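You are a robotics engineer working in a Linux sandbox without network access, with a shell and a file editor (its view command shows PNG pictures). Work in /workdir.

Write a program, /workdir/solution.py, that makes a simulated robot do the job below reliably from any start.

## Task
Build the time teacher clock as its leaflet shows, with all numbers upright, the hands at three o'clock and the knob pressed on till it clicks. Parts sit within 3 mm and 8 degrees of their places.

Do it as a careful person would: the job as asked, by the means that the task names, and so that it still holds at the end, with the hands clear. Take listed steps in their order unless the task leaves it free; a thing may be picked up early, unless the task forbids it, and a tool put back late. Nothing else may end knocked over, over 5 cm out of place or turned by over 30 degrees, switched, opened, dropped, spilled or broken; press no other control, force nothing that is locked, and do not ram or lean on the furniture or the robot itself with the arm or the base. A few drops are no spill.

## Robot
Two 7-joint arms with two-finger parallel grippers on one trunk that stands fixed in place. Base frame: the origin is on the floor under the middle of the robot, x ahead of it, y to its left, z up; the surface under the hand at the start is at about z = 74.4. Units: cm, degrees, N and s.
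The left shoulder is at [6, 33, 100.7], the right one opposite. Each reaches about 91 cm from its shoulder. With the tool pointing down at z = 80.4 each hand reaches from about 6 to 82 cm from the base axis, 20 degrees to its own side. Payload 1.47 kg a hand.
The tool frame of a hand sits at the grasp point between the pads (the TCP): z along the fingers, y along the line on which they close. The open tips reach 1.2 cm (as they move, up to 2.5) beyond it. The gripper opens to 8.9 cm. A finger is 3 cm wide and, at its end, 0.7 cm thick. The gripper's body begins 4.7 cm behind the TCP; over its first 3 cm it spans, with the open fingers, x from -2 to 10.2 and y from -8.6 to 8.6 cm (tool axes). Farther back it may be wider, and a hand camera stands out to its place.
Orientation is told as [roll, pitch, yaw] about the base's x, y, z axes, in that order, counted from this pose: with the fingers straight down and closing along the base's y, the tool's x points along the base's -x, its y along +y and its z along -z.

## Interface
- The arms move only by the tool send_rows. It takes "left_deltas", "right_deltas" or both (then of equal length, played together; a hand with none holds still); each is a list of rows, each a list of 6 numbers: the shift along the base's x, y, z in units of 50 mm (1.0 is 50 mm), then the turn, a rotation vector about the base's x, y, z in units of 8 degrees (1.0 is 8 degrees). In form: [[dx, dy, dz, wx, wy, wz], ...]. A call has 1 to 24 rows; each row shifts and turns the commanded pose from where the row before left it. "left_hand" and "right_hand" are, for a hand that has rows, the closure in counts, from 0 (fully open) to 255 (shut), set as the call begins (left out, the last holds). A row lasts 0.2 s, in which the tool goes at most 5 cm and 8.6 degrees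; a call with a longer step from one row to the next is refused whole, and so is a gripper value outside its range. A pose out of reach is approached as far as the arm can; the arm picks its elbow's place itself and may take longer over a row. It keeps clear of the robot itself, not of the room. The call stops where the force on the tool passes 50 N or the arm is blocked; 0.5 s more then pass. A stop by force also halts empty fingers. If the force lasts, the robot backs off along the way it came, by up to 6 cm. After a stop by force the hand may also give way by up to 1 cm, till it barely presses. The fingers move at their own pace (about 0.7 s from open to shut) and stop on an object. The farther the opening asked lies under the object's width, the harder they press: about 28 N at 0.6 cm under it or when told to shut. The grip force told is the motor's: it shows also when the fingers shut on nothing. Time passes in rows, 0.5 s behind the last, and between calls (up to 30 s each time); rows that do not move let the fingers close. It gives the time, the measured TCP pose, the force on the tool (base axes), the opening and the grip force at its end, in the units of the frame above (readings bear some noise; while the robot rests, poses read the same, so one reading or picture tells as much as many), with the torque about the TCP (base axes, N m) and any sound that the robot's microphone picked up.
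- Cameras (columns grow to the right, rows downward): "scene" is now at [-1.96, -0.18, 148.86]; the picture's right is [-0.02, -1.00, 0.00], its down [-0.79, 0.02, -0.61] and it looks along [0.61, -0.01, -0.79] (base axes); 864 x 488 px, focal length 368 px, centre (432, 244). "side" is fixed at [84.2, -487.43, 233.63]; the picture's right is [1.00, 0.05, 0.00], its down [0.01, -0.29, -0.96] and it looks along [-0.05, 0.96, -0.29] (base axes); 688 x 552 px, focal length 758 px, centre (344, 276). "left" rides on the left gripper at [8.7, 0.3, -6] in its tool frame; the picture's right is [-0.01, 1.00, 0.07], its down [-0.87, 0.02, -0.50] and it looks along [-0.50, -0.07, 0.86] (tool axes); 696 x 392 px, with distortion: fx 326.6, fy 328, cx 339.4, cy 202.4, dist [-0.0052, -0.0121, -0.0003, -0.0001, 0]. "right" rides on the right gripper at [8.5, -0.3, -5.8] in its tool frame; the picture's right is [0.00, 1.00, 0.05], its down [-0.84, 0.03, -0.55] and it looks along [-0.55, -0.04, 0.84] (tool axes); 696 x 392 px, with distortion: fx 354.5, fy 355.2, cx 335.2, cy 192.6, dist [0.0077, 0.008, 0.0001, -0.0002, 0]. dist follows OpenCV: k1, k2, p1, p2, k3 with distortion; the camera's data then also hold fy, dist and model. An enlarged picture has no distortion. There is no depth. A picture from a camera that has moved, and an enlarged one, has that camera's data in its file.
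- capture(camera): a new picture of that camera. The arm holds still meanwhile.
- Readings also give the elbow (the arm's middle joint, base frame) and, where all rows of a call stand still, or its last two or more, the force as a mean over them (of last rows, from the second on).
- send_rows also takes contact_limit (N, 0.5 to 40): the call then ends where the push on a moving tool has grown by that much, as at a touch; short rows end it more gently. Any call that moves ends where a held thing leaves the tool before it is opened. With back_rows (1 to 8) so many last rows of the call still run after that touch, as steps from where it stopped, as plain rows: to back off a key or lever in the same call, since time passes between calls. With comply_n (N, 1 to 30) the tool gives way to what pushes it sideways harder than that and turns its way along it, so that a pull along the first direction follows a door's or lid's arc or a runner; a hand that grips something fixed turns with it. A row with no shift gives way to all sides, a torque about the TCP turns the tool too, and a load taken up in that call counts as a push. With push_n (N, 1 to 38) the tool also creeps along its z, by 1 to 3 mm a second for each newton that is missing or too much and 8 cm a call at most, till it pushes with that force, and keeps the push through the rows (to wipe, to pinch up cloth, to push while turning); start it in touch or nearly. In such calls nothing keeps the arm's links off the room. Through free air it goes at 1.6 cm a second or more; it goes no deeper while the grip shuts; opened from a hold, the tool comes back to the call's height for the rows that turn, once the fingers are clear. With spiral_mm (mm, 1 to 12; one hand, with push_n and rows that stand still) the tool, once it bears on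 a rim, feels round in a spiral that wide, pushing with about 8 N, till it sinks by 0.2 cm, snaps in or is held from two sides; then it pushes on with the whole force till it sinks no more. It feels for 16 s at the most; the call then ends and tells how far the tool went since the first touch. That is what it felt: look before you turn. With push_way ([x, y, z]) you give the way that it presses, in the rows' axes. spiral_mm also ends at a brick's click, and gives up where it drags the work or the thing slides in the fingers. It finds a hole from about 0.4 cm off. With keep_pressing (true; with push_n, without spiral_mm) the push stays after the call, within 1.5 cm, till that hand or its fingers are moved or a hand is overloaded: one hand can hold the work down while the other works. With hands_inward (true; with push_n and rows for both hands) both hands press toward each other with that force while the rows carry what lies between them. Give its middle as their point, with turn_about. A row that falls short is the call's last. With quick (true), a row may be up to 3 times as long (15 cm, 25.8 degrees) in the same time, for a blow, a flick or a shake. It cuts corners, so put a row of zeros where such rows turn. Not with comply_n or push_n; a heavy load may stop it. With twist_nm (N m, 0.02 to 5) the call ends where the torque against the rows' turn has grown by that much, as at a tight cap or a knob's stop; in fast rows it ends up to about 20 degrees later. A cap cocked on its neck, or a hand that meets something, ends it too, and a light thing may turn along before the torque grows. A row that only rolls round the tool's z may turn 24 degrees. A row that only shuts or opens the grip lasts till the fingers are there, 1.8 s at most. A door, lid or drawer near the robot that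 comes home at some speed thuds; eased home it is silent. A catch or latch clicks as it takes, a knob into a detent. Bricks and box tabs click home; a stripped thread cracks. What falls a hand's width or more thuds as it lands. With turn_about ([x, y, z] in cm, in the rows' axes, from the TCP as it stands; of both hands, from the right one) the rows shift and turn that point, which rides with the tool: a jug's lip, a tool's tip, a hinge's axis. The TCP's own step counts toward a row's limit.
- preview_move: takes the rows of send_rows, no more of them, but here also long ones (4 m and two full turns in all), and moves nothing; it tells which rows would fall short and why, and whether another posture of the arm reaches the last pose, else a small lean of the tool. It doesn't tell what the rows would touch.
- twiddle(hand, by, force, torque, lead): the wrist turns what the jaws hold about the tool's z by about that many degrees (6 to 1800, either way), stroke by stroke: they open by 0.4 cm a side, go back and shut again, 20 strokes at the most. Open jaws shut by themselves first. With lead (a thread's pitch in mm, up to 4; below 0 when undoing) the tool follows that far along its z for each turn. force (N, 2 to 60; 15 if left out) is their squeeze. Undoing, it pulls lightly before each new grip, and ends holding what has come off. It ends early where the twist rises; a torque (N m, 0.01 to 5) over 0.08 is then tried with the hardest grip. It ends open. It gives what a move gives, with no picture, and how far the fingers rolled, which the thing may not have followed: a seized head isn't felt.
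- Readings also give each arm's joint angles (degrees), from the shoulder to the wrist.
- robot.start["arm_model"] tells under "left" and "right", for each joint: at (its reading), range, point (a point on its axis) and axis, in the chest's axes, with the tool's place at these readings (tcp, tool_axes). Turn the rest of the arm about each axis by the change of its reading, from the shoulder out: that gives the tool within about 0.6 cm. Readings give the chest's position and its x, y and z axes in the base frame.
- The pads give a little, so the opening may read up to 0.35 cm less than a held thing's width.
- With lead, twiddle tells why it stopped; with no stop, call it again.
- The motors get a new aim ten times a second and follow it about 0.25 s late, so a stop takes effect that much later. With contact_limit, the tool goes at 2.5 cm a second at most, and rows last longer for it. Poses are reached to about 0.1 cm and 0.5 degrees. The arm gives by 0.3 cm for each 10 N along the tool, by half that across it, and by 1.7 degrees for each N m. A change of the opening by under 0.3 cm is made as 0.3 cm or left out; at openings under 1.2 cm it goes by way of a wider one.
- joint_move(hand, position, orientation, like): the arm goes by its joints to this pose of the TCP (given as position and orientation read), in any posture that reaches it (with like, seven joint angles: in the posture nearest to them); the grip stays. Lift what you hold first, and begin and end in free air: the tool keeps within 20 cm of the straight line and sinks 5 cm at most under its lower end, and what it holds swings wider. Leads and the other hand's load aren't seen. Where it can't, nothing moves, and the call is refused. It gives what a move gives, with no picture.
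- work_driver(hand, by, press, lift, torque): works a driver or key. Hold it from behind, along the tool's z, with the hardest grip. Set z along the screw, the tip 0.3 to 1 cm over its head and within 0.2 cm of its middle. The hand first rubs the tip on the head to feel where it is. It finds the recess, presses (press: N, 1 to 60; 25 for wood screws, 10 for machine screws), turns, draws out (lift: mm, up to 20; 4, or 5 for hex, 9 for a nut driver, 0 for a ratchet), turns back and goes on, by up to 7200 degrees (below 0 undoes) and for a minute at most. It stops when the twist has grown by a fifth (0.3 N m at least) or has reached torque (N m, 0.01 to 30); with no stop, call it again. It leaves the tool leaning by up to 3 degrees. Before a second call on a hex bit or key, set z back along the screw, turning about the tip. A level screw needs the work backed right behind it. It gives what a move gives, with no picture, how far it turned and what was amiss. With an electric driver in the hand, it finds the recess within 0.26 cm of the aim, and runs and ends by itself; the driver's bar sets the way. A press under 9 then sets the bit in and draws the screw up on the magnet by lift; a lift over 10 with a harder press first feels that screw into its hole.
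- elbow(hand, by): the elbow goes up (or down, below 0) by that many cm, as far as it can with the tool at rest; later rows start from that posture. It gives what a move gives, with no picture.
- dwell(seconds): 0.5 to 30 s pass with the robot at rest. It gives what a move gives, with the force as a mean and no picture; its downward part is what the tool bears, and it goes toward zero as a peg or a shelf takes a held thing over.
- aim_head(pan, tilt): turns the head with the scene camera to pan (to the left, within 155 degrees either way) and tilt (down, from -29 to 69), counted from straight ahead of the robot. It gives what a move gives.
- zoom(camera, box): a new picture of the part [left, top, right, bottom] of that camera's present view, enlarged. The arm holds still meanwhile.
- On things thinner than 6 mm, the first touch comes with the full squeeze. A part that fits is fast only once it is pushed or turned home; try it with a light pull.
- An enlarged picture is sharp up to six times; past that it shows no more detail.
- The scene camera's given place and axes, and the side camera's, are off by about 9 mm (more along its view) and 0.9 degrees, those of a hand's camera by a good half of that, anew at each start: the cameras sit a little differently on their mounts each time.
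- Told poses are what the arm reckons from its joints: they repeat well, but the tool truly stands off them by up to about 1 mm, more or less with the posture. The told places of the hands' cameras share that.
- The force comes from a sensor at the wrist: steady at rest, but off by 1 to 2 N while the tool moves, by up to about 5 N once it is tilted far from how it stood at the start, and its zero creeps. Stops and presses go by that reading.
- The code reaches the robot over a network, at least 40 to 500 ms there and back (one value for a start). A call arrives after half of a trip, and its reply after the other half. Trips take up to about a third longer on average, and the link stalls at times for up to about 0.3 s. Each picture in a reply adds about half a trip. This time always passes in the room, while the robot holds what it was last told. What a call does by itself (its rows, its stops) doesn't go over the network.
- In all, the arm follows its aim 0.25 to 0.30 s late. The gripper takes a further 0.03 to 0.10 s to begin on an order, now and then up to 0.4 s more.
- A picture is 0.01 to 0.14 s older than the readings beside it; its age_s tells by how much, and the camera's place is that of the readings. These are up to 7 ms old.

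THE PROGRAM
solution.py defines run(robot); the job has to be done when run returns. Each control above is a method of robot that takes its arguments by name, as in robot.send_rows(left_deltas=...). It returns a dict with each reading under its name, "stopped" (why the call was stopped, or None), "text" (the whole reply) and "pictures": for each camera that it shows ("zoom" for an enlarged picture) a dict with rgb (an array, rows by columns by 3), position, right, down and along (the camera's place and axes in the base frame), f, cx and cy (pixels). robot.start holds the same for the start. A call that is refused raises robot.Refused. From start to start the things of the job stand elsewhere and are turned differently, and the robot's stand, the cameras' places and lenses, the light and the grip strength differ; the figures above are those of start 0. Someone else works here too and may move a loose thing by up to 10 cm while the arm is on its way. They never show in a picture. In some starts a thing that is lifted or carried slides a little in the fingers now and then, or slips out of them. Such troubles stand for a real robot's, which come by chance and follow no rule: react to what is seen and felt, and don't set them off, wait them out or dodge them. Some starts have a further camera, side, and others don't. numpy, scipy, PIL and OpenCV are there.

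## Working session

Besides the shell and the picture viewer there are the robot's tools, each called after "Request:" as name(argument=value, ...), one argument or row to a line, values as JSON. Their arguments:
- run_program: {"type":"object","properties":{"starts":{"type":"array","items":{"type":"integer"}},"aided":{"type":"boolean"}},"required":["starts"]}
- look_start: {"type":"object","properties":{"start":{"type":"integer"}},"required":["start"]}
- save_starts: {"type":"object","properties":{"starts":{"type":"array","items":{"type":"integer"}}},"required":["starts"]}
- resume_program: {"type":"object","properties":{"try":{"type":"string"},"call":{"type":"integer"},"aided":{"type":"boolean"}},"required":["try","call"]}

Start 0 reads:
time_s: 0.0
left_position: [48.58, 11.46, 99.13]
left_orientation: [0.0, 0.0, 0.0]
left_force: [0.0, 0.0, 0.0]
left_ft_torque: [0.0, 0.0, 0.0]
left_finger_gap: 8.88
left_finger_force: 0.1
left_joint angles: [22.5, 0.6, 4.4, 112.3, 0.0, 67.2, -153.1]
left_elbow: [10.89, 30.51, 129.9]
right_position: [47.96, -27.29, 100.5]
right_orientation: [0.1, 0.0, -0.2]
right_force: [0.0, 0.0, 0.0]
right_ft_torque: [0.0, 0.0, 0.0]
right_finger_gap: 8.88
right_finger_force: 0.1
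right_joint angles: [90.6, -36.3, -67.0, 119.4, -33.7, 78.7, -144.1]
right_elbow: [11.01, -48.69, 125.48]
chest position: [-0.0, 0.01, 100.7]
chest axes: [[1.0, 0.0003, 0.0], [-0.0003, 1.0, 0.0], [0.0, 0.0, 1.0]]
head pan, tilt: [-1.2, 52.5]
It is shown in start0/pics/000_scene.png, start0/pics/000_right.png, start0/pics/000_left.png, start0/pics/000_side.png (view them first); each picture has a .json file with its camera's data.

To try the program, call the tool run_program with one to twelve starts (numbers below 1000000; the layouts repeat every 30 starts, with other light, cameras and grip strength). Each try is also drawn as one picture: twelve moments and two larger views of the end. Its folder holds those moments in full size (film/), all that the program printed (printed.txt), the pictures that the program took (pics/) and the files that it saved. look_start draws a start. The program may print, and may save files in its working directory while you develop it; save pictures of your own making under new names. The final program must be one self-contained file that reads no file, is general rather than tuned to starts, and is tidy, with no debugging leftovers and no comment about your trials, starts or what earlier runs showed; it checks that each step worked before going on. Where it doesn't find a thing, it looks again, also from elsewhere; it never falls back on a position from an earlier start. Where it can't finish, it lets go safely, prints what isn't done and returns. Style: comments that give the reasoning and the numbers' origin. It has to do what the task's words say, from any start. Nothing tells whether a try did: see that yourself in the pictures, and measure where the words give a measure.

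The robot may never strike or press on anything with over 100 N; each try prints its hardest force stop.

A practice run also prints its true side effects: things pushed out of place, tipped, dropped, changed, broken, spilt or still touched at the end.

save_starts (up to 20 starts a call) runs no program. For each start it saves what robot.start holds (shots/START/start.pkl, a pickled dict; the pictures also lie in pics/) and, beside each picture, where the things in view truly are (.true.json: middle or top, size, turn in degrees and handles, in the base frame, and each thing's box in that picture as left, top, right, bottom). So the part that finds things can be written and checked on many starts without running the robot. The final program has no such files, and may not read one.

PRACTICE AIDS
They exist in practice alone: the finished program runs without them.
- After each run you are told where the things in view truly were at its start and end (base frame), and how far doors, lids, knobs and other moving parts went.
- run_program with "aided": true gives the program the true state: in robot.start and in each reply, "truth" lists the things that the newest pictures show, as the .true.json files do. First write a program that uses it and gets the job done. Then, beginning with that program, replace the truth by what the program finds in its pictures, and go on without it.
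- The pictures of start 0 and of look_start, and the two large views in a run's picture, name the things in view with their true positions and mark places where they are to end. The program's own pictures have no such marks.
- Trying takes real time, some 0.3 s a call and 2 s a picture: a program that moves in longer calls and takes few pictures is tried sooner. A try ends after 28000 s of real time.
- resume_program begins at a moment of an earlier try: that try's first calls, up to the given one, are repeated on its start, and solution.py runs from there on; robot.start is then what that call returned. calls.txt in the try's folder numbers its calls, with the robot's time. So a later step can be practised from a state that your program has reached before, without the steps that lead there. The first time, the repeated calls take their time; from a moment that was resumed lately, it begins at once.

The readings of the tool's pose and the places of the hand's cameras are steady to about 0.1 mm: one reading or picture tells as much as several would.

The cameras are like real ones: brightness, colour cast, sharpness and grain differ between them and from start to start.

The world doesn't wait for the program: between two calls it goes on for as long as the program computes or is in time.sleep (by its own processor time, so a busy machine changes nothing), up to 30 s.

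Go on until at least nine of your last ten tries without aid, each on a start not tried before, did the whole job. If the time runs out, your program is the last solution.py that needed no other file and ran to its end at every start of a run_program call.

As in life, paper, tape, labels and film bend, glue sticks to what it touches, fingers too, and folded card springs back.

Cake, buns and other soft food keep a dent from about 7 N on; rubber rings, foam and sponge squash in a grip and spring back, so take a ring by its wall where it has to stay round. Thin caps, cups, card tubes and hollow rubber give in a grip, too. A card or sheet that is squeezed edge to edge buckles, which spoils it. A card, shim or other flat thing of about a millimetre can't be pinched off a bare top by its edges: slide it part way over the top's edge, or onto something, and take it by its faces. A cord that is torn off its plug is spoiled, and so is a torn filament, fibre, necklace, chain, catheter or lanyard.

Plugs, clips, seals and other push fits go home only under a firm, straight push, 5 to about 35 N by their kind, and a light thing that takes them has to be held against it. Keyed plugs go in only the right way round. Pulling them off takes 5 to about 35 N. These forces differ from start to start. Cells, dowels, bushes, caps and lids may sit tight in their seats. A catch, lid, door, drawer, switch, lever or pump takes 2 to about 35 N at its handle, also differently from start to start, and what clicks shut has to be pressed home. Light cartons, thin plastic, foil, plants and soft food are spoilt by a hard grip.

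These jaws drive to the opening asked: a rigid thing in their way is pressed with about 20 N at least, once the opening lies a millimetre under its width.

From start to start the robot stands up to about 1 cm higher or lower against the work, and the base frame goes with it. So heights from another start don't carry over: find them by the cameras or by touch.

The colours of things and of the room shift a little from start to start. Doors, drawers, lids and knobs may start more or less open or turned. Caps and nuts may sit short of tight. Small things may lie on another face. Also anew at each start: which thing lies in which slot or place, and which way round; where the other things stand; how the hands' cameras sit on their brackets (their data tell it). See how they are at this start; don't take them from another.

```bash
cd /workdir; ls -laR . | head -50; cat start0/pics/*.json | head -200; nproc; python3 -V
```

```text
.:
total 16
drwxr-xr-x  4 agent agent 4096 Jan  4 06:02 .
drwxr-xr-x 22 root  root  4096 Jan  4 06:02 ..
drwxr-xr-x  2 agent agent 4096 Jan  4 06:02 pics
drwxr-xr-x  3 agent agent 4096 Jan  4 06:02 start0

./pics:
total 8
drwxr-xr-x 2 agent agent 4096 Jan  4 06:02 .
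drwxr-xr-x 4 agent agent 4096 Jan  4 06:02 ..

./start0:
total 12
drwxr-xr-x 3 agent agent 4096 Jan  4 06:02 .
drwxr-xr-x 4 agent agent 4096 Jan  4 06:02 ..
drwxr-xr-x 2 agent agent 4096 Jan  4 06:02 pics

./start0/pics:
total 1688
drwxr-xr-x 2 agent agent   4096 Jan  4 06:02 .
drwxr-xr-x 3 agent agent   4096 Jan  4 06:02 ..
-rw-r--r-- 1 agent agent    276 Jan  1  1970 000_left.json
-rw-r--r-- 1 agent agent 343402 Jan  1  1970 000_left.png
-rw-r--r-- 1 agent agent    272 Jan  1  1970 000_right.json
-rw-r--r-- 1 agent agent 411354 Jan  1  1970 000_right.png
-rw-r--r-- 1 agent agent    195 Jan  1  1970 000_scene.json
-rw-r--r-- 1 agent agent 518880 Jan  1  1970 000_scene.png
-rw-r--r-- 1 agent agent    193 Jan  1  1970 000_side.json
-rw-r--r-- 1 agent agent 422296 Jan  1  1970 000_side.png
{"position": [40.0, 11.77, 105.15], "right": [0.0126, 0.9974, -0.0709], "down": [0.8651, 0.0246, 0.501], "along": [0.5014, -0.0676, -0.8625], "f": 326.6, "cx": 339.4, "cy": 202.4, "fy": 328.0, "dist": [-0.0052, -0.0121, -0.0003, -0.0001, 0], "model": "radial", "age_s": 0.092}{"position": [39.37, -27.71, 106.2], "right": [0.0009, 0.9989, -0.0461], "down": [0.8359, 0.0246, 0.5483], "along": [0.549, -0.0391, -0.8349], "f": 354.5, "cx": 335.2, "cy": 192.6, "fy": 355.2, "dist": [0.0077, 0.008, 0.0001, -0.0002, 0], "model": "radial", "age_s": 0.09}{"position": [-1.96, -0.18, 148.86], "right": [-0.0208, -0.9998, 0.0], "down": [-0.7937, 0.0165, -0.6081], "along": [0.608, -0.0127, -0.7938], "f": 368.1, "cx": 432.0, "cy": 244.0, "age_s": 0.07}{"position": [84.2, -487.43, 233.63], "right": [0.9987, 0.05, 0.0], "down": [0.0145, -0.2892, -0.9572], "along": [-0.0479, 0.956, -0.2895], "f": 758.3, "cx": 344.0, "cy": 276.0, "age_s": 0.085}2
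Python 3.13.15
```

View /workdir/start0/pics/000_scene.png

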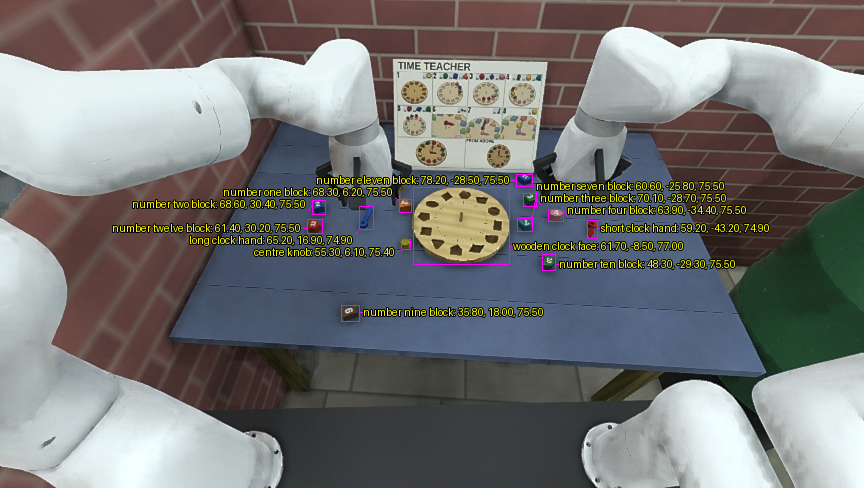

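View /workdir/start0/pics/000_right.png

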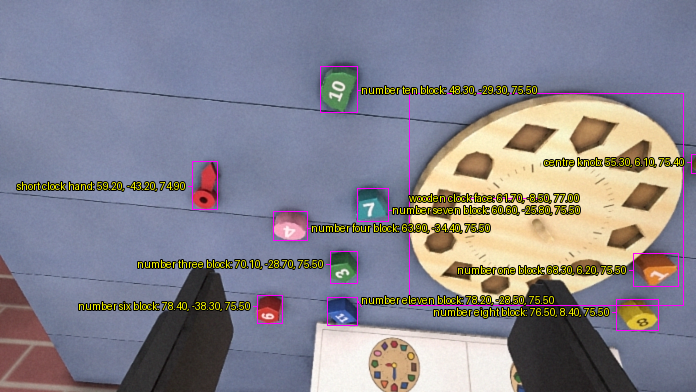

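View /workdir/start0/pics/000_left.png

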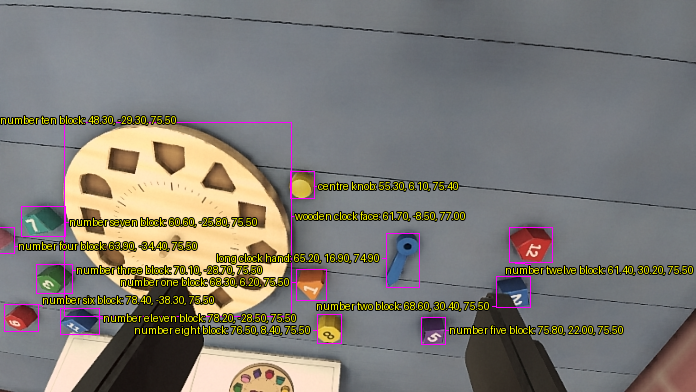

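View /workdir/start0/pics/000_side.png

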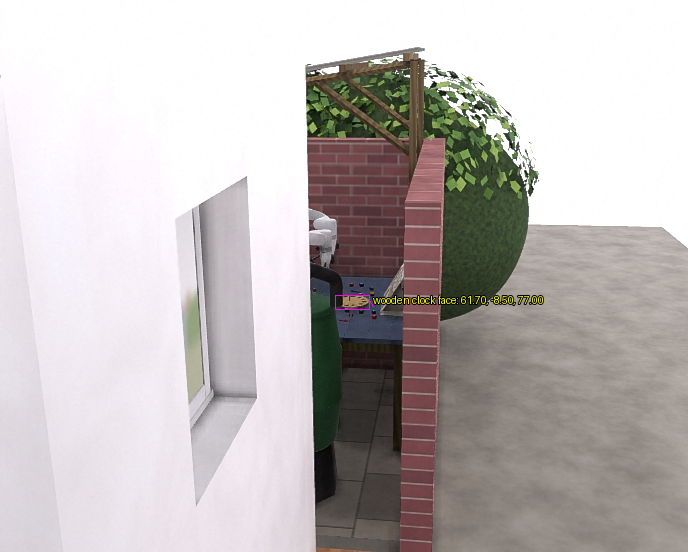

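Request:
save_starts(
  starts=[0,1,2,3,4,5,6,7,8,9,10,11,12,13,14,15,16,17,18,19],
)

```text
shots/0: start.pkl, pics/000_scene.true.json, pics/000_right.true.json, pics/000_left.true.json, pics/000_side.true.json
shots/1: start.pkl, pics/000_scene.true.json, pics/000_right.true.json, pics/000_left.true.json
shots/2: start.pkl, pics/000_scene.true.json, pics/000_right.true.json, pics/000_left.true.json
shots/3: start.pkl, pics/000_scene.true.json, pics/000_right.true.json, pics/000_left.true.json
shots/4: start.pkl, pics/000_scene.true.json, pics/000_right.true.json, pics/000_left.true.json, pics/000_side.true.json
shots/5: start.pkl, pics/000_scene.true.json, pics/000_right.true.json, pics/000_left.true.json
shots/6: start.pkl, pics/000_scene.true.json, pics/000_right.true.json, pics/000_left.true.json
shots/7: start.pkl, pics/000_scene.true.json, pics/000_right.true.json, pics/000_left.true.json, pics/000_side.true.json
shots/8: start.pkl, pics/000_scene.true.json, pics/000_right.true.json, pics/000_left.true.json
shots/9: start.pkl, pics/000_scene.true.json, pics/000_right.true.json, pics/000_left.true.json
shots/10: start.pkl, pics/000_scene.true.json, pics/000_right.true.json, pics/000_left.true.json
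shots/11: start.pkl, pics/000_scene.true.json, pics/000_right.true.json, pics/000_left.true.json
shots/12: start.pkl, pics/000_scene.true.json, pics/000_right.true.json, pics/000_left.true.json
shots/13: start.pkl, pics/000_scene.true.json, pics/000_right.true.json, pics/000_left.true.json, pics/000_side.true.json
shots/14: start.pkl, pics/000_scene.true.json, pics/000_right.true.json, pics/000_left.true.json
shots/15: start.pkl, pics/000_scene.true.json, pics/000_right.true.json, pics/000_left.true.json
shots/16: start.pkl, pics/000_scene.true.json, pics/000_right.true.json, pics/000_left.true.json
shots/17: start.pkl, pics/000_scene.true.json, pics/000_right.true.json, pics/000_left.true.json
shots/18: start.pkl, pics/000_scene.true.json, pics/000_right.true.json, pics/000_left.true.json, pics/000_side.true.json
shots/19: start.pkl, pics/000_scene.true.json, pics/000_right.true.json, pics/000_left.true.json, pics/000_side.true.json
```

```bash
cd /workdir; cat > solution.py <<'E'
import pickle
from PIL import Image
def run(robot):
    s=robot.start
    print({k:v for k,v in s.items() if k!='pictures'})
    r=robot.zoom(camera='scene',box=[385,50,555,180])
    print(r['text'])
    print({k:v for k,v in r['pictures']['zoom'].items() if k!='rgb'}, r['pictures']['zoom']['rgb'].shape)
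    r=robot.zoom(camera='scene',box=[390,65,470,140])
    r=robot.zoom(camera='scene',box=[465,65,545,140])
    r=robot.zoom(camera='scene',box=[390,105,470,175])
    r=robot.zoom(camera='scene',box=[465,105,545,175])
    r=robot.zoom(camera='scene',box=[400,180,530,270])
    r=robot.zoom(camera='right',box=[400,80,696,310])
    print({k:v for k,v in r['pictures']['zoom'].items() if k!='rgb'}, r['pictures']['zoom']['rgb'].shape)
    r=robot.capture(camera='right')
    print(r['text'])
    r=robot.send_rows(right_deltas=[[0,0,0.2,0,0,0]])
    print({k:v for k,v in r.items() if k!='pictures'}, r['pictures'].keys())
E
```

```text
(no output)
```

Request:
run_program(
  starts=[0],
  aided=true,
)

```text
start 0: the program ran to its end; ended at 2 s after 9 calls; force stops 0; side effects: none; picture: runs/002_start0/film.png
truly, at the start (base frame, cm): wooden clock face middle [61.7, -8.5, 77.0], turned 80.0 degrees; number one block middle [68.3, 6.2, 75.5], turned 156.0 degrees; number two block middle [68.6, 30.4, 75.5], turned -70.0 degrees; number three block middle [70.1, -28.7, 75.5], turned -147.0 degrees; number four block middle [63.9, -34.4, 75.5], turned -98.0 degrees; number five block middle [75.8, 22.0, 75.5], turned 53.0 degrees; number six block middle [78.4, -38.3, 75.5], turned 176.0 degrees; number seven block middle [60.6, -25.8, 75.5], turned 104.0 degrees; number eight block middle [76.5, 8.4, 75.5], turned -48.0 degrees; number nine block middle [35.8, 18.0, 75.5], turned 19.0 degrees; number ten block middle [48.3, -29.3, 75.5], turned 160.0 degrees; number eleven block middle [78.2, -28.5, 75.5], turned 38.0 degrees; number twelve block middle [61.4, 30.2, 75.5], turned -6.0 degrees; short clock hand middle [59.2, -43.2, 74.9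], turned 71.0 degrees; long clock hand middle [65.2, 16.9, 74.9], turned -104.0 degrees; centre knob middle [55.3, 6.1, 75.4], turned 26.0 degrees
truly, at the end (base frame, cm): wooden clock face middle [61.7, -8.5, 77.0], turned 80.0 degrees; number one block middle [68.3, 6.2, 75.5], turned 156.0 degrees; number two block middle [68.6, 30.4, 75.5], turned -70.0 degrees; number three block middle [70.1, -28.7, 75.5], turned -147.0 degrees; number four block middle [63.9, -34.4, 75.5], turned -98.0 degrees; number five block middle [75.8, 22.0, 75.5], turned 53.0 degrees; number six block middle [78.4, -38.3, 75.5], turned 176.0 degrees; number seven block middle [60.6, -25.8, 75.5], turned 104.0 degrees; number eight block middle [76.5, 8.4, 75.5], turned -48.0 degrees; number nine block middle [35.8, 18.0, 75.5], turned 19.0 degrees; number ten block middle [48.3, -29.3, 75.5], turned 160.0 degrees; number eleven block middle [78.2, -28.5, 75.5], turned 38.0 degrees; number twelve block middle [61.4, 30.2, 75.5], turned -6.0 degrees; short clock hand middle [59.2, -43.2, 74.9], turned 71.0 degrees; long clock hand middle [65.2, 16.9, 74.9], turned -104.0 degrees; centre knob middle [55.3, 6.1, 75.4], turned 26.0 degrees
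1, -144.4], 'right_elbow': [10.9, -48.47, 125.61], "right joints allow a turn about the tool's z of": [340.0, -50.0], 'chest position': [-0.0, 0.01, 100.7], 'chest axes': [[1.0, 0.0, 0.0], [0.0, 1.0, 0.0], [0.0, 0.0, 1.0]], 'head pan, tilt': [-1.2, 52.5], 'truth': [{'name': 'wooden clock face', 'centre': [61.7, -8.5, 77.0], 'size': [25.6, 25.6, 5.2], 'yaw': 80.0, 'tilt': 0, 'foot_top_z': [74.4, 79.6]}, {'name': 'number one block', 'centre': [68.3, 6.2, 75.5], 'size': [3.4, 2.9, 2.2], 'yaw': 156.0, 'tilt': 0, 'foot_top_z': [74.4, 76.6]}, {'name': 'number two block', 'centre': [68.6, 30.4, 75.5], 'size': [2.7, 2.7, 2.2], 'yaw': -70.0, 'tilt': 0, 'foot_top_z': [74.4, 76.6]}, {'name': 'number three block', 'centre': [70.1, -28.7, 75.5], 'size': [3.3, 3.2, 2.2], 'yaw': -147.0, 'tilt': 0, 'foot_top_z': [74.4, 76.6]}, {'name': 'number four block', 'centre': [63.9, -34.4, 75.5], 'size': [3.6, 2.4, 2.2], 'yaw': -98.0, 'tilt': 0, 'foot_top_z': [74.4, 76.6]}, {'name': 'number five block', 'centre': [75.8, 22.0, 75.5], 'size': [3.2, 3.8, 2.2], 'yaw': 53.0, 'tilt': 0, 'foot_top_z': [74.4, 76.6]}, {'name': 'number six block', 'centre': [78.4, -38.3, 75.5], 'size': [3.4, 2.9, 2.2], 'yaw': 176.0, 'tilt': 0, 'foot_top_z': [74.4, 76.6]}, {'name': 'number seven block', 'centre': [60.6, -25.8, 75.5], 'size': [3.4, 2.4, 2.2], 'yaw': 104.0, 'tilt': 0, 'foot_top_z': [74.4, 76.6]}, {'name': 'number eight block', 'centre': [76.5, 8.4, 75.5], 'size': [3.0, 3.0, 2.2], 'yaw': -48.0, 'tilt': 0, 'foot_top_z': [74.4, 76.6]}, {'name': 'number nine block', 'centre': [35.8, 18.0, 75.5], 'size': [2.1, 3.3, 2.2], 'yaw': 19.0, 'tilt': 0, 'foot_top_z': [74.4, 76.6]}, {'name': 'number ten block', 'centre': [48.3, -29.3, 75.5], 'size': [3.2, 2.5, 2.2], 'yaw': 160.0, 'tilt': 0, 'foot_top_z': [74.4, 76.7]}, {'name':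 'number eleven block', 'centre': [78.2, -28.5, 75.5], 'size': [3.5, 2.4, 2.2], 'yaw': 38.0, 'tilt': 0, 'foot_top_z': [74.4, 76.6]}, {'name': 'number twelve block', 'centre': [61.4, 30.2, 75.5], 'size': [2.9, 3.2, 2.2], 'yaw': -6.0, 'tilt': 0, 'foot_top_z': [74.4, 76.6]}, {'name': 'short clock hand', 'centre': [59.2, -43.2, 74.9], 'size': [2.4, 5.8, 1.0], 'yaw': 71.0, 'tilt': 0, 'foot_top_z': [74.4, 75.4]}, {'name': 'long clock hand', 'centre': [65.2, 16.9, 74.9], 'size': [2.4, 8.0, 1.0], 'yaw': -104.0, 'tilt': 0, 'foot_top_z': [74.4, 75.4]}, {'name': 'centre knob', 'centre': [55.3, 6.1, 75.4], 'size': [2.4, 2.4, 1.9], 'yaw': 26.0, 'tilt': 0, 'foot_top_z': [74.4, 76.3]}]} dict_keys([])
```

```bash
cd /workdir; ls -R runs; cut -c1-2500 runs/002_start0/printed.txt; cat runs/002_start0/calls.txt; pip list 2>/dev/null
```

```text
runs:
002_start0

runs/002_start0:
calls.txt
film
film.png
pics
printed.txt
solution.py

runs/002_start0/film:
00_0s.png
01_0s.png
02_0s.png
03_0s.png
04_0s.png
05_0s.png
06_2s.png
07_2s.png
08_2s.png
09_2s.png
10_2s.png
11_2s.png

runs/002_start0/pics:
000_left.json
000_left.png
000_right.json
000_right.png
000_scene.json
000_scene.png
000_side.json
000_side.png
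001_zoom.json
001_zoom.png
002_zoom.json
002_zoom.png
003_zoom.json
003_zoom.png
004_zoom.json
004_zoom.png
005_zoom.json
005_zoom.png
006_zoom.json
006_zoom.png
007_zoom.json
007_zoom.png
008_right.json
008_right.png
{'stopped': None, 'text': 'time_s: 0.0\nleft_position: [48.58, 11.46, 99.13]\nleft_orientation: [0.0, 0.0, 0.0]\nleft_force: [0.0, 0.0, 0.0]\nleft_ft_torque: [0.0, 0.0, 0.0]\nleft_finger_gap: 8.88\nleft_finger_force: 0.1\nleft_joint angles: [22.5, 0.6, 4.4, 112.3, 0.0, 67.2, -153.1]\nleft_elbow: [10.89, 30.51, 129.9]\nright_position: [47.96, -27.29, 100.5]\nright_orientation: [0.1, 0.0, -0.2]\nright_force: [0.0, 0.0, 0.0]\nright_ft_torque: [0.0, 0.0, 0.0]\nright_finger_gap: 8.88\nright_finger_force: 0.1\nright_joint angles: [90.6, -36.3, -67.0, 119.4, -33.7, 78.7, -144.1]\nright_elbow: [11.01, -48.69, 125.48]\nchest position: [-0.0, 0.01, 100.7]\nchest axes: [[1.0, 0.0003, 0.0], [-0.0003, 1.0, 0.0], [0.0, 0.0, 1.0]]\nhead pan, tilt: [-1.2, 52.5]', 'time_s': 0.0, 'left_position': [48.58, 11.46, 99.13], 'left_orientation': [0.0, 0.0, 0.0], 'left_force': [0.0, 0.0, 0.0], 'left_ft_torque': [0.0, 0.0, 0.0], 'left_finger_gap': 8.88, 'left_finger_force': 0.1, 'left_joint angles': [22.5, 0.6, 4.4, 112.3, 0.0, 67.2, -153.1], 'left_elbow': [10.89, 30.51, 129.9], 'right_position': [47.96, -27.29, 100.5], 'right_orientation': [0.1, 0.0, -0.2], 'right_force': [0.0, 0.0, 0.0], 'right_ft_torque': [0.0, 0.0, 0.0], 'right_finger_gap': 8.88, 'right_finger_force': 0.1, 'right_joint angles': [90.6, -36.3, -67.0, 119.4, -33.7, 78.7, -144.1], 'right_elbow': [11.01, -48.69, 125.48], 'chest position': [-0.0, 0.01, 100.7], 'chest axes': [[1.0, 0.0003, 0.0], [-0.0003, 1.0, 0.0], [0.0, 0.0, 1.0]], 'head pan, tilt': [-1.2, 52.5], 'truth': [{'name': 'wooden clock face', 'centre': [61.7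, -8.5, 77.0], 'size': [25.6, 25.6, 5.2], 'yaw': 80.0, 'tilt': 0, 'foot_top_z': [74.4, 79.6]}, {'name': 'number one block', 'centre': [68.3, 6.2, 75.5], 'size': [3.4, 2.9, 2.2], 'yaw': 156.0, 'tilt': 0, 'foot_top_z': [74.4, 76.6]}, {'name': 'number two block', 'centre': [68.6, 30.4, 75.5], 'size': [2.7, 2.7, 2.2], 'yaw': -70.0, 'tilt': 0, 'foot_top_z': [74.4, 76.6]}, {'name': 'number three block', 'centre': [70.1, -28.7, 75.5], 'size': [3.3, 3.2, 2.2], 'yaw': -147.0, 'tilt': 0, 'foot_top_z': [74.4, 76.6]}, {'name': 'number four block', 'centre': [63.9, -34.4, 75.5], 'size': [3.6, 2.4, 2.2], 'yaw': -98.0, 'tilt': 0, 'foot_top_z': [74.4, 76.6]}, {'name': 'number five block', 'centre': [75.8, 22.0, 75.5], 'size': [3.2, 3.8, 2.2], 'yaw': 53.0, 'tilt': 0, 'foot_top_z': [74.4, 76.6]}, {'name': 'number six block', 'centre': [78.4, -38.3, 75.5], 'size': [3.4, 2.9, 2.2], 'yaw': 176.0, 'tilt': 0, 'foot_top_z': [74
3.75 times; it has an f, cx and cy of its own
{'position': array([ -1.96,  -0.18, 148.86]), 'right': array([-0.0212, -0.9998,  0.    ]), 'down': array([-0.7937,  0.0168, -0.6081]), 'along': array([ 0.608 , -0.0129, -0.7938]), 'f': 1381.6, 'cx': 289.4, 'cy': 728.2, 'age_s': 0.093} (488, 864, 3)
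{'position': array([ 39.37, -27.73, 106.2 ]), 'right': array([ 0.0012,  0.9989, -0.0461]), 'down': array([0.8358, 0.0244, 0.5484]), 'along': array([ 0.549 , -0.0393, -0.8349]), 'f': 602.1, 'cx': 85.9, 'cy': 190.6, 'age_s': 0.065} (390, 696, 3)
taken
{'stopped': None, 'text': "time_s: 2.1\nleft_position: [48.58, 11.47, 99.13]\nleft_orientation: [0.0, 0.0, 0.0]\nleft_force: [0.0, 0.0, -0.1]\nleft_ft_torque: [-0.01, 0.01, 0.0]\nleft_finger_gap: 8.88\nleft_finger_force: 0.0\nleft_joint angles: [22.5, 0.5, 4.4, 112.3, 0.0, 67.2, -153.1]\nleft_elbow: [10.89, 30.51, 129.9]\nright_position: [47.93, -27.3, 101.49]\nright_orientation: [0.1, 0.0, -0.2]\nright_force: [-0.3, 0.1, 0.1]\nright_ft_torque: [-0.01, -0.04, -0.01]\nright_finger_gap: 8.88\nright_finger_force: 0.1\nright_joint angles: [90.4, -36.2, -66.1, 118.1, -33.1, 80.1, -144.4]\nright_elbow: [10.9, -48.47, 125.61]\nright joints allow a turn about the tool's z of: [340.0, -50.0]\nchest position: [-0.0, 0.01, 100.7]\nchest axes: [[1.0, 0.0, 0.0], [0.0, 1.0, 0.0], [0.0, 0.0, 1.0]]\nhead pan, tilt: [-1.2, 52.5]", 'time_s': 2.1, 'left_position': [48.58, 11.47, 99.13], 'left_orientation': [0.0, 0.0, 0.0], 'left_force': [0.0, 0.0, -0.1], 'left_ft_torque': [-0.01, 0.01, 0.0], 'left_finger_gap': 8.88, 'left_finger_force': 0.0, 'left_joint angles': [22.5, 0.5, 4.4, 112.3, 0.0, 67.2, -153.1], 'left_elbow': [10.89, 30.51, 129.9], 'right_position': [47.93, -27.3, 101.49], 'right_orientation': [0.1, 0.0, -0.2], 'right_force': [-0.3, 0.1, 0.1], 'right_ft_torque': [-0.01, -0.04, -0.01], 'right_finger_gap': 8.88, 'right_finger_force': 0.1, 'right_joint angles': [90.4, -36.2, -66.1, 118.1, -33.1, 80.1, -144.4], 'right_elbow': [10.9, -48.47, 125.61], "right joints allow a turn about the tool's z of": [340.0, -50.0], 'chest position': [-0.0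, 0.01, 100.7], 'chest axes': [[1.0, 0.0, 0.0], [0.0, 1.0, 0.0], [0.0, 0.0, 1.0]], 'head pan, tilt': [-1.2, 52.5], 'truth': [{'name': 'wooden clock face', 'centre': [61.7, -8.5, 77.0], 'size': [25.6, 25.6, 5.2], 'yaw': 80.0, 'tilt': 0, 'foot_top_z': [74.4, 79.6]}, {'name': 'number one block', 'centre': [68.3, 6.2, 75.5], 'size': [3.4, 2.9, 2.2], 'yaw': 156.0, 'tilt': 0, 'foot_top_z': [74.4, 76.6]}, {'name': 'number two block', 'centre': [68.6, 30.4, 75.5], 'size': [2.7, 2.7, 2.2], 'yaw': -70.0, 'tilt': 0, 'foot_top_z': [74.4, 76.6]}, {'name': 'number three block', 'centre': [70.1, -28.7, 75.5], 'size': [3.3, 3.2, 2.2], 'yaw': -147.0, 'tilt': 0, 'foot_top_z': [74.4, 76.6]}, {'name': 'number four block', 'centre': [63.9, -34.4, 75.5], 'size': [3.6, 2.4, 2.2], 'yaw': -98.0, 'tilt': 0, 'foot_top_z': [74.4, 76.6]}, {'name': 'number five block', 'centre': [75.8, 22.0, 75.5], 'size': [3.2, 3.8, 2.2], 'yaw': 53.0, 'tilt': 0, 'foot_top_z': [74.
1 0.1 s zoom
2 0.3 s zoom
3 0.4 s zoom
4 0.6 s zoom
5 0.8 s zoom
6 0.9 s zoom
7 1.1 s zoom
8 1.2 s capture
9 2.1 s send_rows
```

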